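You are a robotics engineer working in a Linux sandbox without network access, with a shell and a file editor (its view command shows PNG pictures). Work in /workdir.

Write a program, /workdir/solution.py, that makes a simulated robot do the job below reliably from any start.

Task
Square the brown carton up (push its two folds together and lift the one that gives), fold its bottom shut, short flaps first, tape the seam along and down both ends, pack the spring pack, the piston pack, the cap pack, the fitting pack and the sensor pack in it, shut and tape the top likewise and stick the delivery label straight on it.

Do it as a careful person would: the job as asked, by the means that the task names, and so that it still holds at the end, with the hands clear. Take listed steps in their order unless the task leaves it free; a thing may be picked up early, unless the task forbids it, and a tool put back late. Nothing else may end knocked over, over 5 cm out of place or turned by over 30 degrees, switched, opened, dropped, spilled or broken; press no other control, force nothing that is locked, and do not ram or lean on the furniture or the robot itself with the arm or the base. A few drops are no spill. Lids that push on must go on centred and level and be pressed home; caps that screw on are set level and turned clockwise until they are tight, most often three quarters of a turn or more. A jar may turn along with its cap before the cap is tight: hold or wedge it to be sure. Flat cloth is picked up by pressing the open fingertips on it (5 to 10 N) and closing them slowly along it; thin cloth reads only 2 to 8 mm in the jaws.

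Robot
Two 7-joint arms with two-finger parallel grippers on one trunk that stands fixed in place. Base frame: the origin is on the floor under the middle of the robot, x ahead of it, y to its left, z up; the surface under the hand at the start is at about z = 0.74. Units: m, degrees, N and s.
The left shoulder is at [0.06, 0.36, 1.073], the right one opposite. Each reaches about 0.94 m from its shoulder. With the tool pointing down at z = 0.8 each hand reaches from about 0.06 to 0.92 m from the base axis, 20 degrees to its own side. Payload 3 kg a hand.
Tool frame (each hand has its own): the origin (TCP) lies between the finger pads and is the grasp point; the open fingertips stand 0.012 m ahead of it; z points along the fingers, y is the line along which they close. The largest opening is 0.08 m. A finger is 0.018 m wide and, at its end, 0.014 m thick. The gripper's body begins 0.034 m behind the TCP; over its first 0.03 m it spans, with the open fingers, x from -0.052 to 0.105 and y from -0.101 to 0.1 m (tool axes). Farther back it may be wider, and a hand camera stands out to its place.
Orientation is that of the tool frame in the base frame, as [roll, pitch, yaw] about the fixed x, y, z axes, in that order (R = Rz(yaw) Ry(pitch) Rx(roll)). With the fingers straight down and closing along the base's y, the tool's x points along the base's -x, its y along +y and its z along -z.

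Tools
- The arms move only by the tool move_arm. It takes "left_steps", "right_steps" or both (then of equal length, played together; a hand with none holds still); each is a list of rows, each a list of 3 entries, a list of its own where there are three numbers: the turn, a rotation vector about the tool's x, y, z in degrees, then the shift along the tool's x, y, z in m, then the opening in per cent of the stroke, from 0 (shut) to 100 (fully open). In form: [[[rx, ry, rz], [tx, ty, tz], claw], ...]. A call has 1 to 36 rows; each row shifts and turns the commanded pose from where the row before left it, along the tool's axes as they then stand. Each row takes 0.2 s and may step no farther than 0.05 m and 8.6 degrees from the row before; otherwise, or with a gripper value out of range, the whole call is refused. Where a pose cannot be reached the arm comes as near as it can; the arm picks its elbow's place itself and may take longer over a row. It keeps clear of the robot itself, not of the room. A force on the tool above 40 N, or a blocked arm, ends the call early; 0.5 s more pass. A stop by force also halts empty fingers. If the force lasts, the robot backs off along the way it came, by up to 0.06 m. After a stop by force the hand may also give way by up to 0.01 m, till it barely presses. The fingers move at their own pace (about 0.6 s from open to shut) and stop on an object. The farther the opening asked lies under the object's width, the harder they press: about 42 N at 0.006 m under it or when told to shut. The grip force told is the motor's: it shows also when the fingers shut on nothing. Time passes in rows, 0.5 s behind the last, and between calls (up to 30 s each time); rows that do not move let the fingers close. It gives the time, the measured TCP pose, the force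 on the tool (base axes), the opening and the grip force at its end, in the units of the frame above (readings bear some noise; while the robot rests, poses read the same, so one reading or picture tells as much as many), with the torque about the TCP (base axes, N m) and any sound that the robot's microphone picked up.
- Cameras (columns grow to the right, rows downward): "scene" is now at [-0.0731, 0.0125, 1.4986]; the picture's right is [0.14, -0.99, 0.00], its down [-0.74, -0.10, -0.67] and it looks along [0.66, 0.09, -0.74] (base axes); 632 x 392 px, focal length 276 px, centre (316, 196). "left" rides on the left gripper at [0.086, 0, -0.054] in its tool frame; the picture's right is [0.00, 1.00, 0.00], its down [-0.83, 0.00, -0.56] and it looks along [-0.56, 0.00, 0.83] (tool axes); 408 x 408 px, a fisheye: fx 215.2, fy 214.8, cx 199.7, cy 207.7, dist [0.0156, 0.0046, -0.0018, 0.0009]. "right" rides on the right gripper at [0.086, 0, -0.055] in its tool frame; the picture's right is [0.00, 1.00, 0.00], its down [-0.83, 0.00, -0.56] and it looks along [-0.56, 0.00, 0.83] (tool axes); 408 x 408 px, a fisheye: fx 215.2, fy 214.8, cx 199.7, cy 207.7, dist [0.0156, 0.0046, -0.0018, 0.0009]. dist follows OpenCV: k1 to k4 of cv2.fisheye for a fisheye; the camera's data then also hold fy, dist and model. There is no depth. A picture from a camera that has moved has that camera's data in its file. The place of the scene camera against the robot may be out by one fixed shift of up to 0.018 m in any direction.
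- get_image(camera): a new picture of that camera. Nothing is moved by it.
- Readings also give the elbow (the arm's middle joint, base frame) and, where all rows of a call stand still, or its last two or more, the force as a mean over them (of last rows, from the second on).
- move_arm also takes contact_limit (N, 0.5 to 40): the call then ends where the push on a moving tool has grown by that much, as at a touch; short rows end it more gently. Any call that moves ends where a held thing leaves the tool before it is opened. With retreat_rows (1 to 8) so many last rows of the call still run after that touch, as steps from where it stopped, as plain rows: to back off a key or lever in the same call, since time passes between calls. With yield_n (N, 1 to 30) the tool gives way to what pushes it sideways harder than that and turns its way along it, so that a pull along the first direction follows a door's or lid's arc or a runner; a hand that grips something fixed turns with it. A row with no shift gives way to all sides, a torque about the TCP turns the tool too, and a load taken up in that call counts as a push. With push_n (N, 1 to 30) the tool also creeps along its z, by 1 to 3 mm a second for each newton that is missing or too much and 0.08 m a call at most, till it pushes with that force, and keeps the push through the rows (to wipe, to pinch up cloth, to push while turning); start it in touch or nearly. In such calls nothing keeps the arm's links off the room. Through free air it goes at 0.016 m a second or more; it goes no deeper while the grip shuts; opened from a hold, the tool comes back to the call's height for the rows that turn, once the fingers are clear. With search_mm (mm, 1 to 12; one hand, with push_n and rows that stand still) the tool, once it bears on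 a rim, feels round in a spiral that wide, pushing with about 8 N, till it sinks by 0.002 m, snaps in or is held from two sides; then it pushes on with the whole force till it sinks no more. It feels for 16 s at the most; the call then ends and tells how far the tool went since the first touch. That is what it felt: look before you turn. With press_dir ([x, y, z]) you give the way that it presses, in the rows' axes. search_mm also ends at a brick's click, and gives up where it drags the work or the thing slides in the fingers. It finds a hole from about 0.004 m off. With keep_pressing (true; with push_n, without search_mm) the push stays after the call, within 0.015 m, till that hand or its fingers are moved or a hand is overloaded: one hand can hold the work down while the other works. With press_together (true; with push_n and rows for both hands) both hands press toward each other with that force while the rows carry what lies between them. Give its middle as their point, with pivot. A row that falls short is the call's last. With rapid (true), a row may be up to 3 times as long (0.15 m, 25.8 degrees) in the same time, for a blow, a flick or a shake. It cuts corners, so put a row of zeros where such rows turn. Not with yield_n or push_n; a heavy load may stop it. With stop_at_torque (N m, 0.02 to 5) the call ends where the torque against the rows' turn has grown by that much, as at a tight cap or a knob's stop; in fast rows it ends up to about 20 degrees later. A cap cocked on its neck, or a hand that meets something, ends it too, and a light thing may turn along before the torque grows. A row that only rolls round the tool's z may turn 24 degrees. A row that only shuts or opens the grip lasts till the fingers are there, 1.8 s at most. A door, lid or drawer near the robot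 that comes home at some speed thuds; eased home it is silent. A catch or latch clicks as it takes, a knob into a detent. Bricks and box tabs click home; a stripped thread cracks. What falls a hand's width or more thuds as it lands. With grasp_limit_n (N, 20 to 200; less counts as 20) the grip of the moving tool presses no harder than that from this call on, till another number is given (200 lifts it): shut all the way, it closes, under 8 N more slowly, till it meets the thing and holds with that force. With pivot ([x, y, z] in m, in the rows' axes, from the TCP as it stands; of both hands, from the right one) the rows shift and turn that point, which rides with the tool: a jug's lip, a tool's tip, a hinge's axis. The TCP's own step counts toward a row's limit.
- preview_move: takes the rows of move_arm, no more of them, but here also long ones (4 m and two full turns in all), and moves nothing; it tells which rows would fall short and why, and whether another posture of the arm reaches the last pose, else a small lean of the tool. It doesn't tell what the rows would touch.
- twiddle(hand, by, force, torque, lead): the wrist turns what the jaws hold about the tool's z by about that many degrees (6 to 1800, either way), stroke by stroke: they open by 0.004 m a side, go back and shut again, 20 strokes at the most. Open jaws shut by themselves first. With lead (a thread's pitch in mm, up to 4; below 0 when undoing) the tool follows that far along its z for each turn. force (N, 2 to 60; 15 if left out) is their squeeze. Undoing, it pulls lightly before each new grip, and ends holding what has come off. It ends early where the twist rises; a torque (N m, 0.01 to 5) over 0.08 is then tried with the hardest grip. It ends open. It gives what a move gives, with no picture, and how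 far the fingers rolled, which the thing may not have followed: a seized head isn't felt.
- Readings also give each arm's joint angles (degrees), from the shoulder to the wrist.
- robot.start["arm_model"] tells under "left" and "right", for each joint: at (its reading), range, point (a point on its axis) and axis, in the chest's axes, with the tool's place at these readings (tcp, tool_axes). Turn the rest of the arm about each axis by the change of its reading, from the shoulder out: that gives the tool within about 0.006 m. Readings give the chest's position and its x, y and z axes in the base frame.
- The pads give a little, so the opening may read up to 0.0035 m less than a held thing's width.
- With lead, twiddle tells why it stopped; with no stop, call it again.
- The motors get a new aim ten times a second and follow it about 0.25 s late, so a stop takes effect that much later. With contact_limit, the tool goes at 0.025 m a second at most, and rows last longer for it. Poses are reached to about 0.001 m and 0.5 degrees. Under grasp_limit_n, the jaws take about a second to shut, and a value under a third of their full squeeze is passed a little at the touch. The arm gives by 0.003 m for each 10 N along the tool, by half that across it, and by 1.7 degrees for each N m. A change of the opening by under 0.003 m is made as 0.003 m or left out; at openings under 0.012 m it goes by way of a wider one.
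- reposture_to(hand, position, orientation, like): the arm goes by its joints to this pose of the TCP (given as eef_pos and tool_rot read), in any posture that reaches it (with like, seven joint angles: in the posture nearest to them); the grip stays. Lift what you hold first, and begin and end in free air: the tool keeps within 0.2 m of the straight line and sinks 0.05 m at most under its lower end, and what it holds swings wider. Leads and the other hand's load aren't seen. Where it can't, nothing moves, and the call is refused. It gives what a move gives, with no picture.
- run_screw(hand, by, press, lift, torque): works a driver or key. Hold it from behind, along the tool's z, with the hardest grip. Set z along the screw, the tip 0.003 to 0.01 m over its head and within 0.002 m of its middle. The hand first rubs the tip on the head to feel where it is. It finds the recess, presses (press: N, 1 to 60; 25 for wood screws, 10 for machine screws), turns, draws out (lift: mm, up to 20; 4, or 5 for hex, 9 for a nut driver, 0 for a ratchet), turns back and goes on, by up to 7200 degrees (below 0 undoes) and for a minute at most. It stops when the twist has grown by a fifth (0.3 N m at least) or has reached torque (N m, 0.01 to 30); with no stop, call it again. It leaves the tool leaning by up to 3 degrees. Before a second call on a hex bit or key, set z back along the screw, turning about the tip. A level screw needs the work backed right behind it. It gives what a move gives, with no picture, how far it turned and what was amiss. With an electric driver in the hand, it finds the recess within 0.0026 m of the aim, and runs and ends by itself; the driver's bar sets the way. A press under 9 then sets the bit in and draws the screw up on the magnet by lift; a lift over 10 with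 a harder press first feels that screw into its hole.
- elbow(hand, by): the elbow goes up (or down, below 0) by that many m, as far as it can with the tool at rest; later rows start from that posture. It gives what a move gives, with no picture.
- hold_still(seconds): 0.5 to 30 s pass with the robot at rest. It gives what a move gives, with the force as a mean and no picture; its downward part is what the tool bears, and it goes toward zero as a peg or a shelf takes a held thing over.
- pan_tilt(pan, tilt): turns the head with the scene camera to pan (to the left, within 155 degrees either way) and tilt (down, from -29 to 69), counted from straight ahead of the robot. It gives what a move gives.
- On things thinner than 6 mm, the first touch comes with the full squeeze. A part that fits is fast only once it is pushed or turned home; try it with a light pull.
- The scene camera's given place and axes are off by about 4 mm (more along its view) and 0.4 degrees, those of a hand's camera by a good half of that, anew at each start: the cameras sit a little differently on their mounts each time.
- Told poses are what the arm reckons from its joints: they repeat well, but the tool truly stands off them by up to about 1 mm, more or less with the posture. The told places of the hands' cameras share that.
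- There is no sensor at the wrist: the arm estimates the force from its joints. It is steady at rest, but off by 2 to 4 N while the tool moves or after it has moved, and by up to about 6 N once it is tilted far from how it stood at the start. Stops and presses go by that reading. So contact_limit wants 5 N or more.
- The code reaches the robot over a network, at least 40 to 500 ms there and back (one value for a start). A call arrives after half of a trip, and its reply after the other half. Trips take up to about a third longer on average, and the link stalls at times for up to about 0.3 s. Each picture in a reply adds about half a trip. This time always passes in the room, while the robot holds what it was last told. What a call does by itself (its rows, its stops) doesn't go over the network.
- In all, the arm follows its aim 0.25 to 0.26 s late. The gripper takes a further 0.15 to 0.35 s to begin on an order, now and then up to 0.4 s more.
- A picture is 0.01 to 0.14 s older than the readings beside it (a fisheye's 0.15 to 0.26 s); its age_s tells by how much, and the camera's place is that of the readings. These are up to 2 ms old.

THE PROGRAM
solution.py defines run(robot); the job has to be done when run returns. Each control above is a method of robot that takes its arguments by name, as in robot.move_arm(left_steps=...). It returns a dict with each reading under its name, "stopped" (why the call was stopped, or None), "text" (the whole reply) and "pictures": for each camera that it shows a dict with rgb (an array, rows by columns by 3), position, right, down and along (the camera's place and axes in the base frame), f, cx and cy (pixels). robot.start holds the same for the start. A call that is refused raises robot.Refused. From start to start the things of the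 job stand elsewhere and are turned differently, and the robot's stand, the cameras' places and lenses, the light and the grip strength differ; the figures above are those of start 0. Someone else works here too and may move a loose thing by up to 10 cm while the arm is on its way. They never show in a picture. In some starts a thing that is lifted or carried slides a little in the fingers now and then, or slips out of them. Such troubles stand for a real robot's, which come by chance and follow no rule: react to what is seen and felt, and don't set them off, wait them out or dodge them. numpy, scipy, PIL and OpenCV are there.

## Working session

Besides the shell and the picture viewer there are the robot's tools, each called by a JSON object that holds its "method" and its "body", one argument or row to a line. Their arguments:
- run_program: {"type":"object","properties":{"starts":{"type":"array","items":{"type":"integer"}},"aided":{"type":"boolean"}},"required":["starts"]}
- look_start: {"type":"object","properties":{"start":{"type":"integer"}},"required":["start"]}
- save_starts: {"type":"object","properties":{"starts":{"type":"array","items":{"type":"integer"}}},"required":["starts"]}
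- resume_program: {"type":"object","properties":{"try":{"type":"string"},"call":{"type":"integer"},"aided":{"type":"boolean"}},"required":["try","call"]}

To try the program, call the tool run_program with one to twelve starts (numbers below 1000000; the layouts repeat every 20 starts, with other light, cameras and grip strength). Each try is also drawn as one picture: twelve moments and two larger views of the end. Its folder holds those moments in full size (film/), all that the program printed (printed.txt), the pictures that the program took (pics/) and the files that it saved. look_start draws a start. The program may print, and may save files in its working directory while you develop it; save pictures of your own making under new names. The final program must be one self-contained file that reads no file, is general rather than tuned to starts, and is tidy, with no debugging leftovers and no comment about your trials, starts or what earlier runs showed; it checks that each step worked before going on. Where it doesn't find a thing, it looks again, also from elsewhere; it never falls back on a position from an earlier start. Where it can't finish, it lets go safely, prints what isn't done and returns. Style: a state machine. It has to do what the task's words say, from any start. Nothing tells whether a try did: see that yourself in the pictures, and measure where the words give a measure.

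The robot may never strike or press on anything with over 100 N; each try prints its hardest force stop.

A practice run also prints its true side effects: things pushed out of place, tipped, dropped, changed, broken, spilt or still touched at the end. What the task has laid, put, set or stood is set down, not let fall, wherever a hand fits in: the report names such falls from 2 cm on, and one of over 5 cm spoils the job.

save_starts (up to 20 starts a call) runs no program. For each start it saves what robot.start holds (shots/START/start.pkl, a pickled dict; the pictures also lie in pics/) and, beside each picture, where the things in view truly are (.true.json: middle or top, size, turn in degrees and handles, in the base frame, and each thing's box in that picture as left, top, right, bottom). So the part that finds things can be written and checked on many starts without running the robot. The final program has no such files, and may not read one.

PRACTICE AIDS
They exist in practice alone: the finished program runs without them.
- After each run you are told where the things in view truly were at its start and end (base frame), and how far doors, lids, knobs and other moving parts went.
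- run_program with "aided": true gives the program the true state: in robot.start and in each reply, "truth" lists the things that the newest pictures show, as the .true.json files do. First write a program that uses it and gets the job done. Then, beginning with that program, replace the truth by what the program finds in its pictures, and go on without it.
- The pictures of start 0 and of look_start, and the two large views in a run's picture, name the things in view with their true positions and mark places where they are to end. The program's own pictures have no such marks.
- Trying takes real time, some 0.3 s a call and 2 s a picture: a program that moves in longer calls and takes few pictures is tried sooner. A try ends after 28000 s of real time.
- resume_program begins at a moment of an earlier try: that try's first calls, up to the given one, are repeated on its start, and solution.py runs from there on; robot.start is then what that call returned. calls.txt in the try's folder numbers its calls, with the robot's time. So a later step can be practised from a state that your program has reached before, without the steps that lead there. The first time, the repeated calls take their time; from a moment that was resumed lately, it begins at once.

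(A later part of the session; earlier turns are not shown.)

```bash
cd /workdir; cat src/10_vision*
```

```text
# ------------------------------------------------------------------ vision

def ramp(values, zero, one):
    return np.clip((values - zero) / (one - zero), 0, 1).astype(np.float32)


def blur(image, sigma):
    return cv2.GaussianBlur(image.astype(np.float32), (0, 0), sigma)


def sample(image, pixels):
    pixels = pixels.astype(np.float32).reshape(len(pixels), -1, 2)
    return cv2.remap(image.astype(np.float32), pixels, None, cv2.INTER_LINEAR, borderValue=0)


def edge_points(faces, count=10):
    """Points along the edges of the faces, as faces x edges x count x 3."""
    share = ((np.arange(count) + 0.5) / count)[:, None]
    return faces[:, :, None] * (1 - share) + np.roll(faces, -1, 1)[:, :, None] * share


class View:
    """A picture of a hand camera, with the hand's own parts masked out."""

    def __init__(self, picture, hand_pose):
        self.picture = picture
        self.eye = np.array(picture["position"])
        self.axes = np.column_stack([picture[axis] for axis in ("right", "down", "along")])
        red, green, blue = np.moveaxis(np.log(blur(picture["rgb"], 0.8) + 2), -1, 0)
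        self.warm, self.green = red - blue, green - (red + blue) / 2
        self.light = (red + green + blue) / 3
        rows, columns = np.indices(red.shape)
        self.free = np.hypot(columns - picture["cx"], rows - picture["cy"]) < 1.07 * picture["f"]
        self.hide(hand_faces(hand_pose, finger_parts(hand_pose.opening) + [HAND_PARTS[0]]), 6)
        self.free[int(picture["cy"] + 0.68 * picture["f"]):] = False

    def project(self, points):
        x, y, z = np.moveaxis((points - self.eye) @ self.axes, -1, 0)
        radius = np.hypot(x, y) + 1e-9
        angle = np.arctan2(radius, z)
        bend = np.minimum(angle, 1.5) ** 2
        scale = angle * np.polyval([*self.picture["dist"][::-1], 1], bend) / radius
        return np.stack([self.picture["cx"] + self.picture["f"] * x * scale,
                         self.picture["cy"] + self.picture["fy"] * y * scale], -1)

    def silhouette(self, faces):
        mask = np.zeros(self.warm.shape, np.uint8)
        corners = np.concatenate([faces[:, :, None], edge_points(faces, 6)], 2)
        ahead = ((faces - self.eye) @ self.axes[:, 2] > 0).any(1)
        for outline in self.project(corners).reshape(len(faces), -1, 2)[ahead]:
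            cv2.fillPoly(mask, [np.round(outline * 16).astype(np.int32)], 1, shift=4)
        return mask

    def hide(self, faces, margin=2):
        self.free = self.free & (cv2.dilate(self.silhouette(faces), np.ones((2 * margin + 1,) * 2)) == 0)

    def table_cast(self):
        """The table's colour in this camera, found as the commonest one beside the card's."""
        pixels = self.project(ground(0))
        seen = sample(self.free, pixels) > 0.99
        warm, green = (sample(blur(c, 1.5), pixels)[seen] for c in (self.warm, self.green))
        guesses = np.arange(-0.4, 0.6, 0.005)
        votes = [sum(math.sqrt(np.sum(abs(warm - g - offset) < 0.025)) for offset in (0, 0, CARD_COLOUR[0]))
                 for g in guesses]
        table = abs(warm - guesses[np.argmax(votes)]) < 0.04
        return np.median(warm[table]), np.median(green[table])

    def balance(self, cast):
        """Counts colour and lightness from the table's."""
        self.warm = self.warm - cast[0]
        self.green = self.green - cast[1]
        table = self.free & (self.table() > 0.5)
        self.light = self.light - np.median(self.light[table if table.sum() > 500 else self.free])
        return self

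    def table(self):
        return ramp(np.hypot(blur(self.warm, 1), blur(self.green, 1)), 0.08, 0.02)

    def card(self):
        """How much each pixel is card; at the edges, as its share in the mix with what lies behind."""
        shade, rgb = ramp(self.warm, 0.04, 0.3), blur(self.picture["rgb"], 0.6)
        cores = [cv2.erode(core.astype(np.float32), np.ones((size, size))) for core, size in ((shade > 0.7, 3), (shade < 0.4, 7))]
        inner, outer = (blur(rgb * core[..., None], 3) / (blur(core, 3)[..., None] + 1e-6) for core in cores)
        tint = inner - outer * (inner * outer).sum(-1, keepdims=True) / ((outer ** 2).sum(-1, keepdims=True) + 1)
        share = np.clip((rgb * tint).sum(-1) / ((inner * tint).sum(-1) + 1), 0, 1)
        at_edge = (sum(cores) == 0) & (np.minimum(blur(cores[0], 3), blur(cores[1], 3)) > 0.004)
        return np.where(at_edge, share, shade)

    def tape(self):
        return ramp(self.warm, 0.42, 0.56)

    def dark(self):
        return ramp(self.light, -0.35, -1.0) * ramp(self.warm, 0.0, -0.1)

    def bright(self):
        return ramp(self.light, -0.1, 0.3) * ramp(self.warm, 0.05, -0.05)

    def paper(self):
        return ramp(blur(self.warm, 1), -0.02, -0.06) * ramp(blur(self.warm, 1), -0.2, -0.15)

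    def white(self):
        return (ramp(self.warm, -0.01, -0.12) * ramp(self.warm, -0.34, -0.24)
                * ramp(self.green, 0.12, 0.06) * ramp(self.light, -1.1, -0.8))

    def tinted(self, colour):
        """How much each pixel is of the colour, from 0 to 1."""
        strength = math.hypot(*colour)
        along = (self.warm * colour[0] + self.green * colour[1]) / strength
        across = abs(self.warm * colour[1] - self.green * colour[0]) / strength
        return ramp(along / strength, 0.12, 0.6) * ramp(across - 0.12 * along, 0.14, 0.06)

    def red(self):
        return self.tinted(RED)

    def pack(self, colour):
        """The patches of a pack's colour, with the white labels inside them filled in."""
        if colour == WHITE:
            return self.white()
        tint = self.tinted(colour)
        core = ((tint > 0.55) & self.free).astype(np.uint8)
        filled = np.zeros_like(core)
        outlines, _ = cv2.findContours(cv2.morphologyEx(core, cv2.MORPH_CLOSE, np.ones((7, 7))),
                                       cv2.RETR_EXTERNAL, cv2.CHAIN_APPROX_SIMPLE)
        for outline in outlines:
            cv2.fillConvexPoly(filled, cv2.convexHull(outline), 1)
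        return np.maximum(blur(filled, 0.8), tint * cv2.dilate(filled, np.ones((7, 7))))


def layers(views, shade):
    """The views, each with a shade made of it."""
    return [(view, shade(view)) for view in views]


CELL = 0.004
GROUND_X, GROUND_Y = np.arange(0.28, 1.15, CELL), np.arange(-0.85, 0.55, CELL)


def ground(height):
    """A level grid of points over the table."""
    x, y = np.meshgrid(GROUND_X, GROUND_Y, indexing="ij")
    return np.stack([x, y, np.full_like(x, TABLE + height)], -1)


def plan_view(shaded, height):
    """The shades laid on a level grid, nearer views counting more."""
    points = ground(height)
    total, weights = 0, 1e-6
    for view, shade in shaded:
        pixels = view.project(points)
        weight = (sample(view.free, pixels) > 0.99) / np.linalg.norm(points - view.eye, axis=-1) ** 6
        total = total + weight * sample(shade, pixels)
        weights = weights + weight
    return (total / weights).astype(np.float32)


def peaks(plan, size, count):
    """The middles of the strongest patches of about that size."""
    cells = int(size / CELL) | 1
    plan = blur(cv2.blur(plan, (cells, cells)), 2)
    for _ in range(count):
        i, j = np.unravel_index(plan.argmax(), plan.shape)
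        if plan[i, j] < 0.03:
            return
        yield GROUND_X[i], GROUND_Y[j]
        plan[max(0, i - cells // 2):i + cells // 2, max(0, j - cells // 2):j + cells // 2] = 0


def trace(view, shade, model, values, reach, offsets):
    """For the model's outline in a view: edge strength across it, and how it moves with the values."""
    faces = model(*values)
    pixels = view.project(edge_points(faces))
    tangent = np.gradient(pixels, axis=2).reshape(-1, 2)
    pixels = pixels.reshape(-1, 2)
    length = np.linalg.norm(tangent, axis=1) + 1e-9
    normal = tangent[:, ::-1] * vec(1, -1) / length[:, None]
    inside = sample(view.silhouette(faces), pixels[:, None] + vec(-2, 2)[:, None] * normal[:, None])
    normal *= np.sign(inside[:, 0] - inside[:, 1])[:, None]
    clear = sample(view.free, pixels[:, None] + vec(-3, 0, 3)[:, None] * normal[:, None]).min(1) > 0.99
    used = clear & (abs(inside[:, 0] - inside[:, 1]) > 0.8)
    if not used.any():
        return np.zeros((0, len(offsets))), np.zeros((0, len(values))), np.zeros(0)
    lines = pixels[used, None] + offsets[:, None] * normal[used, None]
    step = [sample(shade, lines + side * 1.8 * normal[used, None]) for side in (-1, 1)]
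    strength = np.clip(step[0] - step[1], 0, 1) * sample(view.free, lines)
    motion = [20 * ((view.project(edge_points(model(*(values + nudge / 20)))).reshape(-1, 2) - pixels) * normal).sum(1)
              for nudge in np.diag(reach)]
    return strength, np.array(motion).T[used], length[used]


def along_rows(table, offsets, wanted):
    """Each row of the table, whose columns belong to the offsets, read at the wanted offset."""
    place = np.interp(wanted, offsets, np.linspace(0, len(offsets) - 1.001, len(offsets)))
    rows, low = np.arange(len(table)), place.astype(int)
    return table[rows, low] * (low + 1 - place) + table[rows, low + 1] * (place - low)


def settle(strength, motion, weight, gaps, width):
    """The change of all values at once that draws the outline onto the edges close to it."""
    change = np.zeros(motion.shape[1])
    damping = 0.02 * weight.sum()
    for _ in range(6):
        left = gaps - (motion @ change)[:, None]
        pull = strength * np.exp(-(left / width) ** 2 / 2)
        weighted = motion.T * weight / (pull.sum(1) + 1)
        change += np.linalg.solve(weighted * pull.sum(1) @ motion + damping * np.eye(len(change)),
                                  weighted @ (pull * left).sum(1) - damping * change)
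    return np.clip(change, -1, 1)


def fit(shaded, model, guess, reach, levels=5):
    """Moves a model's outline onto the edges of a shade, in ever finer searches.

    The first three values (x, y, yaw) are searched together, further ones each by itself.
    Returns the values and the share of the outline that lies on an edge.
    """
    values, reach = vec(*guess), vec(*reach)
    offsets = np.arange(-40, 40.1, 0.5)
    steps = np.linspace(-1, 1, 7)
    groups = [[0, 1, 2]] + [[k] for k in range(3, len(values))]
    quality = 0.0
    for level in range(levels):
        narrowed = reach * vec(*[0.5] * 3, *[0.7] * (len(values) - 3)) ** level
        traces = [trace(view, shade, model, values, narrowed, offsets) for view, shade in shaded]
        strength, motion, weight = (np.concatenate(part) for part in zip(*traces))
        if weight.sum() < 25:
            return values, 0.0
        width = max(0.5, abs(motion[:, :2]).max() / 6)
        smooth = cv2.GaussianBlur(strength.astype(np.float32), (41, 1), 2 * width)
        change = np.zeros(len(values))
        for group in groups:
            trials = np.tile(change, (len(steps) ** len(group), 1))
            trials[:, group] = list(itertools.product(steps, repeat=len(group)))
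            score = along_rows(smooth, offsets, trials @ motion.T) @ weight
            change = trials[np.argmax(score - 0.002 * weight.sum() * (trials ** 2).sum(1))]
        change += settle(strength, motion, weight, offsets - (motion @ change)[:, None], width + 1)
        values += change * narrowed
        quality = ramp(along_rows(strength, offsets, motion @ change), 0.1, 0.45) @ weight / weight.sum()
    return values, quality


def search(shaded, model, seeds, reach):
    """The best fit from many first guesses."""
    rough = sorted((fit(shaded, model, seed, reach, 2) for seed in seeds), key=lambda f: -f[1])
    fine = [fit(shaded, model, values, vec(*reach) / 2) for values, _ in rough[:4]]
    return max(fine, key=lambda f: f[1], default=(None, 0.0))


def best_spot(shaded, faces, guess, seeds, reach):
    """The spot whose faces fit, near the guess if that fits well, else anywhere; and how well."""
    def model(*values):
        return faces(Spot(*values))
    best = search(shaded, model, [guess] if guess else [], reach)
    if best[1] < 0.8:
        best = max(best, search(shaded, model, seeds(), reach), key=lambda f: f[1])
    return (Spot(*best[0]), best[1]) if best[1] >= 0.6 else (None, 0.0)


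def find_flat(views, guess=None):
    card = layers(views, View.card)

    def seeds():
        return [(x, y, yaw) for x, y in peaks(plan_view(card, FLAT[2]), 0.3, 1) for yaw in range(-45, 46, 15)]
    return best_spot(card, lambda s: flat_block(s).faces(), guess, seeds, (0.045, 0.045, 10))[0]


def find_gun(views, guess=None):
    red = layers(views, View.red)

    def seeds():
        return [(x - 0.037 * cos(yaw), y - 0.037 * sin(yaw), yaw)
                for x, y in peaks(plan_view(red, 0.05), 0.05, 3) for yaw in range(-180, 180, 30)]
    return best_spot(red, gun_faces, guess, seeds, (0.02, 0.02, 18))[0]


def find_label(views, allowed, guess=None):
    """The label on its feeder: a bright sheet with a dark surround."""
    bright = layers(views, View.bright)

    def seeds():
        surround = blur(plan_view(layers(views, View.dark), FEEDER[2]), 8)
        plan = np.sqrt(blur(plan_view(bright, FEEDER[2]), 6) * surround) * allowed
        return [(x + dx, y, yaw) for x, y in peaks(plan, 0.08, 2) for dx in (-0.03, 0) for yaw in (-30, 0, 30)]
    return best_spot(bright, lambda s: label_block(s, FEEDER[2]).faces(), guess, seeds, (0.025, 0.025, 18))[0]


def find_label_on(views, guess, height):
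    """The label where it sticks on the card."""
    white = layers(views, lambda view: 1 - view.card())
    return best_spot(white, lambda s: label_block(s, height).faces(), guess, list, (0.025, 0.025, 18))[0]


def find_pack(views, ways, allowed):
    """Of the ways in which a pack may lie, the one that the views show, with its spot; or None."""
    patches = layers(views, lambda view: view.pack(ways[0].colour))

    def attempt(pack):
        def seeds():
            places = peaks(plan_view(patches, 0.7 * pack.height) * allowed, pack.length, 3)
            return [(x, y, yaw) for x, y in places for yaw in range(0, 180, 30)]
        spot, quality = best_spot(patches, lambda s: pack.at(s).block().faces(), pack.spot, seeds, (0.018, 0.018, 18))
        if spot and pack.spot:
            spot = spot._replace(yaw=pack.spot.yaw + wrap(spot.yaw - pack.spot.yaw, 180))
        return pack.at(spot), quality
    pack = max(map(attempt, ways), key=lambda f: f[1])[0]
    return pack if pack.spot else None


def find_packed(view, pack, box, top):
    """Where in the box the pack's colour shows, in the box's axes, or None."""
    inside = (abs(box.local(ground(0))[..., :2]) < vec(LENGTH, WIDTH) / 2).all(-1)
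    plan = plan_view([(view, view.pack(pack.colour))], top) * inside
    if cv2.blur(plan, (int(pack.width / CELL),) * 2).max() < 0.5:
        return None
    return box.local(vec(*next(peaks(plan, pack.length, 1)), TABLE + top))


def tape_cover(views, box, upright):
    """How much of the far end, the seam and the near end the views show to be taped."""
    top, end = HINGE[upright] + CARD, LENGTH / 2 + CARD
    stretches = (((end, top - 0.03), (end, top - 0.008), box.along), ((0.11, top), (-0.11, top), Z),
                 ((-end, top - 0.008), (-end, top - 0.03), -box.along))
    shares = []
    for first, last, normal in stretches:
        points = np.array([[box.point(along, left, height) for left in (-0.008, 0, 0.008)]
                           for along, height in np.linspace(first, last, 20)])
        view = max(views, key=lambda v: unit(v.eye - points.mean((0, 1))) @ normal)
        shares.append(np.mean(sample(view.tape(), view.project(points)) > 0.4))
    return shares


def find_carton(views, faces, guess, shapes, spread):
    """Fits the carton's spot and some angles, of which the first set is the likeliest.

    Returns the spot, the angles and the fit's quality.
    """
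    card = layers(views, View.card)

    def model(x, y, yaw, *angles):
        return faces(Spot(x, y, yaw), *angles)

    def centred(x, y, yaw, angles):
        middle = model(0, 0, yaw, *angles).mean((0, 1))
        return x - middle[0], y - middle[1], yaw, *angles
    reach = vec(0.024, 0.024, 8, *spread)
    best = search(card, model, [(*guess, *shapes[0])], reach)
    if best[1] < 0.8:
        seeds = [centred(x, y, guess.yaw + turned, angles) for x, y in peaks(plan_view(card, 0.06), 0.2, 1)
                 for turned in range(-80, 90, 20) for angles in shapes]
        best = max(best, search(card, model, seeds + [(*guess, *angles) for angles in shapes], 1.6 * reach),
                   key=lambda f: f[1])
    values, quality = fit(card, model, best[0], reach / 4)
    return Spot(*values[:3]), values[3:], quality


def table_area(views):
    """The cells of the level grid that lie on the table: the hull of all that has its colour."""
    table = cv2.morphologyEx((plan_view(layers(views, View.table), 0) > 0.5).astype(np.uint8), cv2.MORPH_OPEN, np.ones((5, 5)))
    _, labels, stats, _ = cv2.connectedComponentsWithStats(table)
    i, j = np.nonzero((stats[labels, cv2.CC_STAT_AREA] > 600) & (table > 0))
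    area = np.zeros_like(table)
    if len(i):
        cv2.fillConvexPoly(area, cv2.convexHull(np.column_stack([j, i])), 1)
    return area


def find_leaflet(views, area):
    """The leaflet's foot as (x, lowest y, highest y), or None."""
    paper = cv2.morphologyEx((plan_view(layers(views, View.paper), 0) * area > 0.5).astype(np.uint8),
                             cv2.MORPH_OPEN, np.ones((2, 3)))
    count, labels, stats, _ = cv2.connectedComponentsWithStats(paper)
    wide = [k for k in range(1, count) if stats[k, cv2.CC_STAT_WIDTH] * CELL > 0.25
            and stats[k, cv2.CC_STAT_HEIGHT] * CELL > 0.08]
    if not wide:
        return None
    sheet = labels == max(wide, key=lambda k: stats[k, cv2.CC_STAT_AREA])
    columns = np.flatnonzero(sheet.any(0))
    feet = GROUND_X[sheet.argmax(0)[columns]]
    foot = np.percentile(feet, 30)
    width = GROUND_Y[columns[abs(feet - foot) < 0.025]]
    return foot, width.min(), width.max()
```

```bash
cd /workdir; cat src/30_arms* src/40_scene*
```

```text
# ------------------------------------------------------------------ motion

TWIST_MIDDLE = {"left": -45, "right": 45}


def swing_twist(hand, axes):
    """Splits an orientation into the lean of the fingers and the wrist's turn within its range."""
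    axis = np.cross(-Z, axes[:, 2])
    size = np.linalg.norm(axis)
    swing = axis / max(size, 1e-9) * math.degrees(math.atan2(size, -axes[2, 2]))
    camera = turn(swing, -1) @ axes[:, 0]
    twist = math.degrees(math.atan2(-camera[1], -camera[0]))
    return np.append(swing, TWIST_MIDDLE[hand] + wrap(twist - TWIST_MIDDLE[hand]))


def between(hand, first, last, count):
    """Even steps from one pose to another that never wind the wrist past its range."""
    places = np.linspace(first.at, last.at, count + 1)[1:]
    angles = np.linspace(swing_twist(hand, first.axes), swing_twist(hand, last.axes), count + 1)[1:]
    opening = first.opening if last.opening is None else last.opening
    return [Pose(at, turn(a[:3], 1) @ turn(Z, a[3]) @ DOWN, opening) for at, a in zip(places, angles)]


def steps_needed(hand, first, last, step):
    change = swing_twist(hand, last.axes) - swing_twist(hand, first.axes)
    turning = np.linalg.norm(change[:3]) + abs(change[3])
    return max(1, math.ceil(np.linalg.norm(last.at - first.at) / step), math.ceil(turning / 8.4))


def row(first, last):
    """The row of move_arm that leads from one pose to the next."""
    return [Rotation.from_matrix(first.axes.T @ last.axes).as_rotvec(degrees=True).tolist(),
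            ((last.at - first.at) @ first.axes).tolist(), float(np.clip(100 * last.opening / OPEN, 0, 100))]


def deviation(first, last):
    turned = Rotation.from_matrix(first.axes.T @ last.axes).magnitude()
    return np.linalg.norm(first.at - last.at), math.degrees(turned)


class Trouble(Exception):
    """A step did not go as it should."""


class Arms:
    """Leads the hands through poses and keeps track of where they were last told to be."""

    def __init__(self, robot):
        self.robot, self.reading = robot, robot.start
        self.aims = {hand: self.pose(hand) for hand in HANDS}
        self.easy_posture = {hand: self.reading[f"{hand}_joint angles"] for hand in HANDS}
        self.casts = {}
        self.lost_hold = False

    def pose(self, hand):
        axes = Rotation.from_euler("xyz", self.reading[f"{hand}_tool_rot"], degrees=True).as_matrix()
        return Pose(vec(*self.reading[f"{hand}_eef_pos"]), axes, self.reading[f"{hand}_opening"])

    def force(self, hand):
        return vec(*self.reading[f"{hand}_ft_force"])

    def opening(self, hand):
        return self.reading[f"{hand}_opening"]

    def resync(self, hand):
        self.aims[hand] = self.pose(hand).opened(self.aims[hand].opening)

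    def move(self, ways, step=0.045, **options):
        """Plays equally long lists of poses, given by hand. True if a contact limit ended it."""
        hands, stations = list(ways), list(zip(*ways.values()))
        while stations:
            steps = [tuple(self.aims[hand] for hand in hands)]
            for station in stations:
                legs = list(zip(hands, steps[-1], station))
                count = max(steps_needed(*leg, step * 1.01) for leg in legs)
                steps += zip(*(between(*leg, count) for leg in legs))
            if self.play(dict(zip(hands, zip(*steps[:37]))), options):
                return True
            stations = steps[37:]
        return False

    def lead(self, hand, *poses, **options):
        return self.move({hand: poses}, **options)

    def lead_both(self, way, **options):
        """Plays the poses that a function gives for the left (1) and the right (-1) side."""
        return self.move({hand: way(SIDE[hand]) for hand in HANDS}, **options)

    def play(self, ways, options):
        rows = {f"{hand}_steps": [row(*leg) for leg in zip(way, way[1:])] for hand, way in ways.items()}
        self.aims.update({hand: way[-1] for hand, way in ways.items()})
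        self.reading = self.robot.move_arm(**rows, **options)
        stop = self.reading["stopped"]
        self.lost_hold = "left the tool" in (stop or "")
        short = [hand for hand in ways if any(f"{hand} hand out of reach" in key for key in self.reading)]
        misses = {hand: deviation(self.aims[hand], self.pose(hand)) for hand in HANDS}
        for hand, (shift, turned) in misses.items():
            strayed = np.linalg.norm(self.force(hand)) < 4 + 1000 * max(0, shift - 0.004) and (shift > 0.003 or turned > 2.5)
            if stop or hand in short or strayed:
                self.resync(hand)
        if stop and ("contact_limit" not in options or self.lost_hold):
            raise Trouble(stop)
        if not stop and any(misses[hand][0] > 0.02 or misses[hand][1] > 8 for hand in ways):
            raise Trouble("a hand did not get to its pose")
        return bool(stop)

    def wait(self, seconds):
        self.reading = self.robot.hold_still(seconds=seconds)

    def jaws(self, hands, opening, force=200):
        """Opens or shuts the jaws and waits till they are there or hold something."""
        for _ in range(3):
            self.move({hand: [self.aims[hand].opened(opening)] * 3 for hand in hands}, grasp_limit_n=force)
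            if all(abs(self.opening(hand) - opening) < 0.002 and opening > 0
                   or self.reading[f"{hand}_gripper_force"] > 12 for hand in hands):
                return

    def grip(self, hands, size, tolerance, force=200):
        self.jaws(hands, 0.0, force)
        if any(abs(self.opening(hand) - size) > tolerance for hand in hands):
            raise Trouble("the jaws did not close on what they were to hold")

    def ease(self, hand):
        """Brings an arm whose joints have drifted back to a plain, elbow-up posture."""
        joints = self.reading[f"{hand}_joint angles"]
        if abs(joints[2]) < 40 and abs(joints[4]) < 100 and joints[5] > 5:
            return
        try:
            self.reading = self.robot.reposture_to(
                hand=hand, position=self.reading[f"{hand}_eef_pos"],
                orientation=self.reading[f"{hand}_tool_rot"], like=self.easy_posture[hand])
        except self.robot.Refused:
            self.reading = self.robot.elbow(hand=hand, by=0.15)
        self.resync(hand)

    def look(self, *hands):
        """A view from each of the hands, in which the other hand is masked as well."""
        self.move({hand: [self.aims[hand]] for hand in hands})
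        views = []
        for hand in hands:
            self.resync(hand)
            view = View(self.robot.get_image(camera=hand)["pictures"][hand], self.pose(hand))
            view.hide(hand_faces(self.pose(HANDS[1 - HANDS.index(hand)]), HAND_PARTS))
            if hand not in self.casts:
                self.casts[hand] = view.table_cast()
            views.append(view.balance(self.casts[hand]))
        return views


# ---------------------------------------------------------------- planning

SHOULDER = {hand: vec(0.06, 0.36 * SIDE[hand], 1.073) for hand in HANDS}
WRIST, ARM_REACH = 0.207, 0.795         # wrist behind the TCP, and its reach from the shoulder


@functools.lru_cache
def hand_points(opening):
    """Points along the edges of all parts of a hand, in the tool's axes."""
    faces = hand_faces(Pose(vec(0, 0, 0), np.eye(3)), list(HAND_PARTS) + finger_parts(opening)).reshape(-1, 6, 4, 3)
    edges = [np.linspace(a, b, 2 + int(np.linalg.norm(b - a) / 0.02))
             for face in faces[:, :4].reshape(-1, 4, 3) for a, b in zip(face, np.roll(face, 1, 0))]
    return np.unique(np.vstack(edges).round(4), axis=0)


def clearance(points, blocks):
    return min((block.clearance(points) for block in blocks), default=1.0)


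def hand_clearance(pose, blocks):
    opening = OPEN if pose.opening is None else round(pose.opening, 3)
    return clearance(hand_points(opening) @ pose.axes.T + pose.at, blocks)


def stretch_margin(hand, pose):
    """How far the wrist stays inside the arm's reach."""
    return ARM_REACH - np.linalg.norm(pose.backed(WRIST).at - SHOULDER[hand])


def reach_margin(hand, pose):
    """Likewise, but none if the wrist would have to turn too far."""
    wrist = pose.backed(WRIST).at - SHOULDER[hand]
    twist = swing_twist(hand, pose.axes)[3] - math.degrees(math.atan2(wrist[1], wrist[0]))
    return stretch_margin(hand, pose) if abs(twist - TWIST_MIDDLE[hand]) < 155 else -1.0


def safest(options, margins, cost, enough):
    """Of the options whose margins all suffice the cheapest, else the one that lacks least."""
    best, best_margin = None, -math.inf
    for option in sorted(options, key=cost):
        margin = enough
        for value in margins(option):
            margin = min(margin, value)
            if margin <= best_margin:
                break
        else:
            best, best_margin = option, margin
            if margin >= enough:
                break
    return best, best_margin


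def spots(xs, ys, yaws):
    return [Spot(*values) for values in itertools.product(xs, ys, yaws)]


def spots_between(first, last, count):
    return [Spot(*values) for values in np.linspace(first, last, count + 1)[1:]]


class Scene:
    """Where the things on the table were last seen, and where there is room to work."""

    def __init__(self):
        self.area = self.leaflet = self.gun = self.label = None
        self.packs = {pack.name: pack for pack in PACKS}    # those not yet packed, in their order
        self.upset = set()                                  # those that may lie on another face
        self.carton = None                                  # its spot and its faces
        self.opening = self.work = self.taping = None       # where the carton is to be for each task

    def survey(self, views):
        """Finds all things and plans the work; True if they are all there."""
        area = table_area(views)
        self.leaflet, flat = find_leaflet(views, area), find_flat(views)
        if not self.leaflet or not flat:
            return False
        self.area = area * (GROUND_X[:, None] < self.leaflet[0])
        self.carton = flat, flat_block(flat).faces()
        self.gun = find_gun(views, self.gun)
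        self.label = find_label(views, self.area, self.label)
        if not self.gun or not self.label or len(self.find_packs(views, self.packs)) < len(self.packs):
            return False
        self.opening, self.work, self.taping = self.opening_spot(), self.work_spot(), self.taping_spot()
        return True

    def find_packs(self, views, names):
        """Looks for the named packs on the table and returns the names of those it finds."""
        views = [copy.copy(view) for view in views]

        def hide(*solids):
            for view, faces in itertools.product(views, solids):
                view.hide(faces)
        hide(*(block.faces() for block in (*gun_blocks(self.gun), *self.feeder_blocks())))
        if bounds(*self.carton).height[1] > 2 * FLAT[2]:
            hide(self.carton[1])
        found = []
        for name in sorted(names, key=lambda n: self.packs[n].colour == WHITE):
            pack = self.packs[name]
            if pack.colour == WHITE:
                hide(*(other.block().faces() for other in self.packs.values() if other.spot and other != pack))
            pack = find_pack(views, pack.ways_to_lie() if name in self.upset else [pack], self.area)
            if pack and self.table_margin(pack.spot.point()[None]) > 0:
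                self.packs[name] = pack
                found.append(name)
        return found

    def table_margin(self, points):
        """How far the points stay inside the table's usable part."""
        inside = cv2.distanceTransform(self.area.astype(np.uint8), cv2.DIST_L2, 3) * CELL
        cells = (points[:, 1::-1] - (GROUND_Y[0], GROUND_X[0])) / CELL
        return sample(inside, cells).min()

    def feeder_blocks(self):
        return [feeder_block(self.label), label_block(self.label, FEEDER[2])]

    def fixtures(self):
        """What has to stay in its place."""
        return self.feeder_blocks() + list(gun_blocks(self.gun)) + leaflet_blocks(*self.leaflet)

    def obstacles(self, but=None):
        packs = [pack.block() for pack in self.packs.values() if pack.spot and pack.name != but]
        return packs + [bounds(*self.carton)] + self.fixtures()

    def opening_spot(self):
        """Where the flat carton has room to be opened."""
        fixtures, now = self.fixtures(), self.carton[0]

        def margins(flat):
            wall = wall_spot(flat)
            yield self.table_margin(wall.point()[None]) - 0.07
            yield reach_margin("left", fold_stop(wall, 2))
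            for pose in (fold_nest(wall, 10, -0.015, 0.006), fold_stop(wall, 88, 0.01), fold_push(wall, 2, -0.008)):
                yield hand_clearance(pose, fixtures) + 0.004
            yield clearance(flat_block(flat).rim(0), fixtures)
            yield clearance(edge_points(lying_faces(wall, 122)).reshape(-1, 3), fixtures)
        options = spots(np.arange(0.56, 0.72, 0.01), np.arange(-0.36, -0.04, 0.005), (0, -8, 8))
        return safest(options, margins, lambda s: abs(s.x - 0.59) + abs(s.y - now.y) + 0.003 * abs(s.yaw), 0.015)[0]

    def work_spot(self):
        """Where the standing carton is folded, turned over and packed."""
        fixtures = self.fixtures()

        def margins(box):
            yield self.table_margin(box.point()[None]) - 0.085
            yield stretch_margin("left", packing_pose(box, PACKS[0], -0.042, -0.015, 0.007)) - 0.02
            for side in (1, -1):
                for pose in (squeeze_pose(box.point(0.045, 0, 0.092), box, side, 0, 0.015),
                             squeeze_pose(box.point(-0.045, 0, 0.165), box, side, -180, 0.015),
                             squeeze_pose(box.point(0.05, 0, 0.168), box, side, -90, 0.015),
                             long_flap_pose(box, True, side, -42, 0.02), short_flap_pose(box, True, side, 0, 0.012)):
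                    yield hand_clearance(pose, fixtures) + 0.005
            yield clearance(Standing(box, True, left=-45, right=-45).faces().reshape(-1, 3), fixtures) - 0.02
        options = spots(np.arange(0.55, 0.67, 0.01), np.arange(-0.3, -0.04, 0.01), (0,))
        return safest(options, margins, lambda s: s.distance(Spot(0.58, -0.18, 0)), 0.01)[0]

    def taping_spot(self):
        """Where the gun gets at both ends; the nearer the robot, the more the box has to turn."""
        fixtures = self.fixtures()

        def margins(box):
            yield self.table_margin(box.point(-0.078)[None]) - 0.01
            yield clearance(Standing(box, True, 90, 90, 90, 90).faces().reshape(-1, 3), fixtures) - 0.03
            far = roller_pose(box, True, 0.145, -0.055, 8)
            yield stretch_margin("right", far)
            yield hand_clearance(far, leaflet_blocks(*self.leaflet)) + 0.005
            yield clearance(box.point(0.245, 0, 0.145)[None], fixtures) + 0.005
        options = [Spot(x, y, np.interp(x, [0.53, 0.65], [28, 16]))
                   for x in np.arange(0.53, 0.66, 0.01) for y in np.arange(-0.26, -0.1, 0.01)]
        return safest(options, margins, lambda s: s.distance(Spot(0.6, -0.2, 0)), 0.015)[0]

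    def work_zones(self):
        """The room that the carton and the hands at work on it will take up, the open box's last."""
        way = [flat_block(spot) for spot in spots_between(self.carton[0], self.opening, 3)]
        return way + [Block(self.opening, (-0.135, 0.135), (-0.25, 0.255), (0, 0.001)),
                      Block(self.taping, (-0.17, 0.19), span(0.23), (0, 0.001)),
                      Block(self.work, (-0.17, 0.19), span(0.28), (0, 0.2))]

    def grasp(self, pack, blocks, for_packing):
        """The best way to take a pack, as (turn, tilt), or None."""
        def margins(option):
            pose = pack_grasp(pack, *option)
            yield reach_margin("left", pose)
            yield hand_clearance(pose, blocks)

        def cost(option):
            twist = swing_twist("left", pack_grasp(pack, *option).axes)[3]
            return abs(option[1] - 10) + 30 * (option[0] % 180 > 0) + abs(twist) / 10
        turns = (0, 180) if for_packing or pack.length > 0.065 else (0, 90, 180, 270)
        tilts = (PACKING_TILT,) if for_packing else (0, PACKING_TILT, 40, -20)
        option, margin = safest(itertools.product(turns, tilts), margins, cost, 0.008)
        return option if margin > 0.003 else None

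    def packable(self, pack, box_zone, moved=None):
        """Whether the pack can be taken when its turn comes, maybe with another one moved."""
        packs = {**self.packs, **({moved.name: moved} if moved else {})}
        later = list(packs.values())[list(packs).index(pack.name) + 1:]
        return bool(self.grasp(pack, [other.block() for other in later] + [box_zone] + self.fixtures(), True))

    def in_the_way(self, pack, zones):
        return any(zone.gap(pack.block()) < 0 for zone in zones) or not self.packable(pack, zones[-1])

    def staged(self, pack, grasp, zones):
        """The pack at a place outside the zones from which it can be packed, or None."""
        now, blocks = pack.spot, self.obstacles(pack.name)
        ready = [other for other in self.packs.values() if other != pack and not self.in_the_way(other, zones)]

        def margins(moved):
            block, pose = moved.block(), pack_grasp(moved, *grasp)
            yield reach_margin("left", pose)
            yield hand_clearance(pose, blocks)
            yield min(zone.gap(block) for zone in zones[-4:])
            yield min(other.gap(block) for other in blocks + zones[:-4]) - 0.015
            yield self.table_margin(block.rim()) - 0.01
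            for other in [moved] + ready:
                yield 1.0 if self.packable(other, zones[-1], moved) else -1.0
        places = [s for s in spots(np.arange(0.38, 0.86, 0.02), np.arange(-0.05, 0.5, 0.02), (0,))
                  if clearance(s.point()[None], zones + blocks) > 0.03 and self.table_margin(s.point()[None]) > 0.035]
        options = [pack.at(s._replace(yaw=now.yaw + turned)) for s in places for turned in range(-180, 180, 45)]
        moved, margin = safest(options, margins, lambda p: p.spot.distance(now) + abs(p.spot.yaw - now.yaw) / 1500, 0.008)
        return moved if margin > 0.003 else None

    def drag(self, pack):
        """The hand, the pose and the shift that draw a hemmed-in pack into the open, or None."""
        blocks = self.obstacles(pack.name)

        def has_room(shift):
            block, halfway = pack.shifted(shift).block(), pack.shifted(shift / 2).block()
            return (self.table_margin(block.rim()) > 0.01 and min(other.gap(block) for other in blocks) > -0.003
                    and min(other.gap(halfway) for other in blocks if other.height[0] < 0.05) > -0.008)

        def margins(option):
            hand, pose, shift = option
            for share in (0, 1, 0.5):
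                yield reach_margin(hand, pose.shifted(share * shift)) + 0.004
                yield hand_clearance(pose.shifted(share * shift), blocks)
        costs = {}
        for shift in (length * heading(way) for length in (0.035, 0.06, 0.09, 0.12) for way in range(60, 301, 20)):
            if has_room(shift):
                freed = self.grasp(pack.shifted(shift), blocks, False)
                if freed or shift[0] < -0.03:
                    costs[tuple(shift)] = shift[0] + 1.2 * np.linalg.norm(shift) + (not freed)
        touches = [(hand, drag_pose(pack, *angles)) for hand in HANDS
                   for angles in itertools.product(range(0, 360, 20), (90, -90), (10, 17))]
        options = [(hand, pose, vec(*shift)) for hand, pose in touches
                   if min(margins((hand, pose, vec(0, 0, 0)))) > 0.002 for shift in costs]
        option, margin = safest(options, margins, lambda o: costs[tuple(o[2])], 0.008)
        return option if margin > 0.002 else None

    def route(self, hand, start, goal, load=0.0):
        """Up, across over all that stands on the table, and down; a load hangs so far below."""
        blocks = self.obstacles()
        for height in np.arange(min(start.at[2], goal.at[2], 1.16), 1.17, 0.02):
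            way = [pose.at_height(max(height, pose.at[2])) for pose in (start, goal)]
            poses = between(hand, *way, 16)
            below = np.array([p.at + 0.05 * heading(a) - load * Z for p in poses for a in range(0, 360, 45)])
            if min(hand_clearance(p, blocks) for p in poses) > 0.015 and (not load or clearance(below, blocks) > 0.01):
                break
        return way + [goal]
```

```bash
cd /workdir; sed -n 1,310p src/50_job*
```

```text
# ----------------------------------------------------------------- the job

STEPS = ("squaring the carton up", "folding its bottom shut", "taping its bottom", "packing",
         "folding its top shut", "taping its top", "sticking the label on")
SURVEY = (((0.57, 0.12, 1.1), (0.57, -0.28, 1.1)), ((0.72, 0.2, 1.05), (0.72, -0.45, 1.05)),
          ((0.7, -0.05, 1.07), (0.5, -0.5, 1.05)), ((0.5, 0.28, 1.05), (0.62, -0.2, 1.1)))
HOVER = 0.13                            # from this high a hand takes a last look at its target
TRIES = {"clear": 20, "align": 14, "pack": 20}          # how often a state may be entered; others four times
FALLBACK = {"crack": "align", "square": "align", "stand": "align"}  # where to go on after trouble


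class Job:
    """The state machine: each state does one step and returns the state to follow."""

    def __init__(self, robot):
        self.arms, self.scene = Arms(robot), Scene()
        self.wall, self.skew = None, FLAT_SKEW  # the carton while it lies
        self.box = None                     # and once it stands
        self.packed = {}                    # where the packs lie in it, by name
        self.carrying = ()                  # the hands that bear a load
        self.has_gun = False
        self.done = 0                       # how many of the STEPS are done
        self.entries = collections.Counter()

    def run(self, state):
        """Goes through the states; one that meets trouble lets go and begins anew."""
        while state:
            self.entries[state.__name__] += 1
            if self.entries[state.__name__] > TRIES.get(state.__name__, 4):
                break
            try:
                state = state()
            except (Trouble, self.arms.robot.Refused) as trouble:
                print(f"Trouble in state {state.__name__}: {trouble}")
                self.let_go()
                state = getattr(self, FALLBACK.get(state.__name__, state.__name__))
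        self.let_go()
        print("Not done: " + ", ".join(STEPS[self.done:]) if STEPS[self.done:] else "The job is done.")

    def finished(self, steps):
        if steps > self.done:
            self.done = steps
            self.entries.clear()

    # -- getting about

    def go(self, hand, goal, load=0.0):
        self.arms.lead(hand, *self.scene.route(hand, self.arms.aims[hand], goal, load))

    def go_both(self, goal):
        """Takes both hands to the poses that a function gives for each side."""
        self.arms.move({hand: self.scene.route(hand, self.arms.aims[hand], goal(SIDE[hand])) for hand in HANDS})

    def go_alone(self, hand, goal):
        """Takes one hand to a pose and the other one out of its way."""
        self.go_both(lambda side: goal if side == SIDE[hand] else aside_pose(side))

    def let_go(self):
        """Sets down whatever the hands bear, opens them and lifts them clear."""
        arms = self.arms
        for step in (self.return_gun, self.lower_load, self.release, lambda: self.go_both(aside_pose)):
            try:
                step()
            except (Trouble, arms.robot.Refused) as trouble:
                print(f"Trouble in letting go: {trouble}")

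    def lower_load(self):
        hands, self.carrying = self.carrying, ()
        if hands and not self.arms.lost_hold and all(self.arms.opening(hand) > 0.0015 for hand in hands):
            drop = min(self.arms.aims[hand].at[2] for hand in hands) - TABLE - 0.02
            self.arms.move({hand: [self.arms.aims[hand].shifted(-drop * Z)] for hand in hands}, contact_limit=7)

    def release(self):
        arms = self.arms
        for hand in HANDS:
            if arms.aims[hand].opening < arms.opening(hand) - 0.002:
                arms.jaws([hand], min(OPEN, arms.opening(hand) + 0.012))
        arms.move({hand: [arms.aims[hand].backed(0.03 * (arms.aims[hand].at[2] < 1.03))] for hand in HANDS}, step=0.015)

    # -- looking

    def look_round(self, places):
        self.arms.move({hand: [Pose(vec(*at), DOWN, OPEN)] for hand, at in zip(HANDS, places)})
        return self.arms.look(*HANDS)

    def see_carton(self, faces, guess, shapes, spread):
        """Looks at the carton from both sides and fits a model to it; if need be, from elsewhere too."""
        views = []
        for viewpoint in (guess, guess._replace(yaw=guess.yaw - 25), guess._replace(yaw=guess.yaw + 25)):
            self.go_both(lambda side: park_pose(viewpoint, side))
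            for hand in HANDS:
                self.arms.ease(hand)
            views += self.arms.look(*HANDS)
            spot, values, quality = find_carton(views, faces, guess, shapes, spread)
            if quality > 0.65:
                self.scene.carton = spot, faces(spot, *values)
                return spot, values
        raise Trouble("the carton was not found")

    def expect_lying(self, wall, skew):
        self.wall, self.skew = wall, skew
        self.scene.carton = wall, lying_faces(wall, skew)

    def see_lying(self):
        shapes = [[skew] for skew in (self.skew, 6, 30, 52, 75)]
        self.wall, (skew,) = self.see_carton(lying_faces, self.wall, shapes, [15])
        self.skew = max(skew, FLAT_SKEW)

    def expect_box(self, **changes):
        self.box = self.box._replace(**changes)
        self.scene.carton = self.box.spot, self.box.faces()

    def see_box(self, **changes):
        self.expect_box(**changes)
        upright = self.box.upright
        shapes = [self.box[2:], (80, 0, 0, 0), (90, -45, -45, 20), (90, 40, 40, 86), (90, 90, 90, 90)]
        spot, angles = self.see_carton(lambda s, *a: Standing(s, upright, *a).faces(), self.box.spot, shapes,
                                       (8, 25, 25, 25))
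        self.box = Standing(spot, upright, *angles)

    def see_pack(self, hand, pack):
        """Looks at a pack from where the hand is; it has to be about where it was thought to be."""
        if not self.scene.find_packs(self.arms.look(hand), [pack.name]):
            self.scene.packs[pack.name] = pack.at(None)
            raise Trouble(f"the {pack.name} is not where it was")
        return self.scene.packs[pack.name]

    def find_lost_packs(self):
        scene, views = self.scene, []
        for places in SURVEY + (None,):
            lost = [name for name, pack in scene.packs.items() if not pack.spot]
            if not lost:
                return
            if not places:
                raise Trouble(f"the {lost[0]} was not found")
            views += self.look_round(places)
            scene.find_packs(views, lost)

    # -- handling packs

    def pick(self, pack, grasp):
        """Takes a pack with the left hand; None if it turns out to lie elsewhere."""
        self.go_alone("left", pack_grasp(pack, *grasp).shifted(HOVER * Z))
        seen = self.see_pack("left", pack)
        if seen.spot.distance(pack.spot) > 0.008 or abs(seen.spot.yaw - pack.spot.yaw) > 8 or seen.height != pack.height:
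            return None
        pose = pack_grasp(seen, *grasp)
        self.scene.upset.add(pack.name)
        self.arms.lead("left", pose.shifted(0.03 * Z))
        if self.arms.lead("left", pose, contact_limit=10):
            raise Trouble(f"the fingers met something on their way to the {pack.name}")
        self.arms.grip(["left"], gripped_size(pack, grasp[0]) - 0.001, 0.005, 30)
        self.scene.packs[pack.name] = pack.at(None)
        self.carrying = ("left",)
        self.arms.lead("left", self.arms.aims["left"].shifted(0.02 * Z), step=0.01)
        return seen

    def restage(self, pack, grasp, moved):
        if not self.pick(pack, grasp):
            return
        pose = pack_grasp(moved, *grasp)
        self.go("left", pose.opened(None).shifted(0.025 * Z), pack.height)
        self.arms.lead("left", pose.opened(None).shifted(-0.001 * Z), contact_limit=7)
        self.arms.jaws(["left"], pose.opening)
        self.carrying = ()
        self.scene.packs[pack.name] = moved
        self.scene.upset.discard(pack.name)
        self.arms.lead("left", pose.shifted(HOVER * Z))
        self.see_pack("left", moved)

    def drag(self, pack, hand, pose, shift):
        self.go_alone(hand, pose.shifted(HOVER * Z))
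        error = self.see_pack(hand, pack).spot.point() - pack.spot.point()
        if np.linalg.norm(error) > 0.008:
            return
        pose = self.press(hand, pose.shifted(error))
        self.arms.lead(hand, pose.shifted(shift), step=0.01)
        self.scene.packs[pack.name] = pack.shifted(error + shift)
        self.arms.lead(hand, pose.shifted(shift + HOVER * Z))
        self.see_pack(hand, self.scene.packs[pack.name])

    def press(self, hand, pose):
        """Lowers the hand on what it should touch at the pose and presses on it lightly."""
        self.arms.lead(hand, pose.shifted(0.015 * Z))
        if not self.arms.lead(hand, pose.shifted(-0.007 * Z), contact_limit=6):
            raise Trouble("the fingers found nothing to press on")
        pose = pose.at_height(self.arms.aims[hand].at[2] - 0.003)
        self.arms.lead(hand, pose)
        return pose

    def make_room(self, packs, zones):
        """Moves one of the packs out of the way; False if none can be moved."""
        scene = self.scene
        for pack in packs:
            grasp = scene.grasp(pack, scene.obstacles(pack.name), False)
            moved = grasp and scene.staged(pack, grasp, zones)
            if moved:
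                self.restage(pack, grasp, moved)
                return True
        for pack in packs:
            plan = scene.drag(pack)
            if plan:
                self.drag(pack, *plan)
                return True
        return False

    # -- states: making room

    def survey(self):
        views = []
        for places in SURVEY:
            views += self.look_round(places)
            if len(views) > 2 and self.scene.survey(views):
                self.wall = wall_spot(self.scene.carton[0])
                return self.clear
        raise Trouble("not all things were found")

    def clear(self):
        """Moves the packs that lie where the carton is to be worked on, one each time."""
        self.find_lost_packs()
        scene, zones = self.scene, self.scene.work_zones()
        if self.make_room([pack for pack in scene.packs.values() if scene.in_the_way(pack, zones)], zones):
            return self.clear
        return self.align

    def align(self):
        """Looks how far the lying carton is open; if it is flat, slides it to where it has room."""
        self.see_lying()
        if self.skew > 60:
            return self.stand
        goal, flat = self.scene.opening, flat_spot(self.wall)
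        leeway = self.entries["align"]
        if self.skew > 25 or flat.distance(goal) < 0.005 * leeway and abs(flat.yaw - goal.yaw) < 1.5 * leeway:
            return self.square if self.skew > 7 else self.crack
        self.go_alone("right", flat_press(flat, 0.03))
        rise = self.press("right", flat_press(flat, 0)).at[2] - flat_press(flat, 0).at[2]
        self.arms.lead("right", *(flat_press(spot, rise) for spot in spots_between(flat, goal, 8)), step=0.01)
        self.expect_lying(wall_spot(goal), self.skew)
        return self.align

    # -- states: erecting the carton

    def crack(self):
        """Pushes the two folds together and lifts the one that gives."""
        wall, arms = self.wall, self.arms

        def hands(skew, depth, standoff=0.0):
            return lambda side: fold_stop(wall, 2, standoff) if side > 0 else fold_push(wall, skew, depth)
        self.go_both(lambda side: hands(2, -0.007, 0.006)(side).shifted(0.025 * Z))
        arms.lead_both(lambda side: [hands(2, -0.007, 0.006)(side)], step=0.01)
        for way in (((2, 0.015), (2, 0.026)), ((2.5, 0.026), (3, 0.026), (4, 0.026), (6, 0.026)),
                    ((10, 0.022), (20, 0.014), (30, 0.008), (45, 0.005), (30, 0), (15, 0), (10, -0.01))):
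            arms.lead_both(lambda side: [hands(*stage)(side) for stage in way], step=0.006)
        arms.lead("left", fold_stop(wall, 2, 0.006))
        self.expect_lying(wall, 12)
        return self.align

    def square(self):
        """Raises the fold and bends the carton over past square, so that it stays open."""
        wall, skew, arms = self.wall, self.skew, self.arms

        def hands(angle, standoff, push, gap):
            return lambda side: fold_stop(wall, angle, standoff) if side > 0 else fold_nest(wall, angle, push, gap)
        self.go_both(lambda side: hands(skew, 0.008, -0.015, 0.006)(side).shifted(0.025 * Z))
        arms.lead_both(lambda side: [hands(skew, 0.008, -0.015, 0.006)(side), hands(skew, 0, 0, 0.006)(side)], step=0.01)
        self.expect_lying(wall, 90)
        arms.lead_both(lambda side: [hands(angle, 0, 0.003, np.interp(angle, [78, 90], [0.006, -0.003]))(side)
                                     for angle in sweep(skew, 90, 2.5)])
        away = fold_stop(wall, 90, 0.008)
        arms.lead("left", away, away.at_height(1.05), aside_pose(1))

        def bent(angle):
            slid = wall.shifted(-wall.left * np.interp(angle, [120, 133], [0, 0.025]))
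            return fold_nest(slid, angle, 0.003, np.interp(angle, [90, 120], [-0.003, 0]), np.interp(angle, [110, 133], [15, 9]))
        arms.lead("right", *map(bent, sweep(90, 133, 3)))
        arms.lead("right", bent(133).shifted(0.1 * Z - 0.08 * wall.left), step=0.01)
        self.expect_lying(wall.shifted(-0.025 * wall.left), 73)
        return self.align

    def stand(self):
        """Lifts the open sleeve by a bottom flap and stands it up, bottom uppermost."""
        wall, skew, arms, goal = self.wall, self.skew, self.arms, self.scene.work
        grip = hoist_pose(wall, skew)
        self.go_alone("left", grip.backed(0.05))
        arms.lead("left", grip, step=0.02)
        arms.grip(["left"], CARD, 0.002, 60)
        self.carrying = ("left",)
        standing = hanging_pose(goal, skew)
        way = [Pose(grip.at + (standing.at - grip.at) * angle / 90, turn(wall.left, angle) @ grip.axes)
               .at_height(TABLE + 0.24 * sin(angle) + 0.16 * cos(angle) + 0.045) for angle in range(0, 91, 15)]
        arms.lead("left", *way, standing.shifted(0.045 * Z), standing.shifted(0.02 * Z), step=0.025)
        arms.lead("left", standing, step=0.005)
        arms.jaws(["left"], 0.04)
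        self.carrying = ()
        self.box = Standing(goal, False, skew)
        return self.splay

    def splay(self):
        """Holds the carton square by its long flaps and bends these out of the short ones' way."""
        self.see_box()
        box, arms, goal = self.box, self.arms, self.scene.work

        def pinch(side, angle, spot=goal, skew=90.0):
            lift = np.interp(-angle, [30, 80], [0, 0.08]) * box.upright
            return pinch_pose(spot, box.upright, side, angle, skew, lift)
        first = {1: box.left, -1: box.right}
        self.go_both(lambda side: pinch(side, first[side], box.spot, box.skew).opened(0.04).backed(0.05))
        arms.lead_both(lambda side: [pinch(side, first[side], box.spot, box.skew)], step=0.02)
        arms.grip(HANDS, CARD, 0.002, 60)
        self.carrying = HANDS
```

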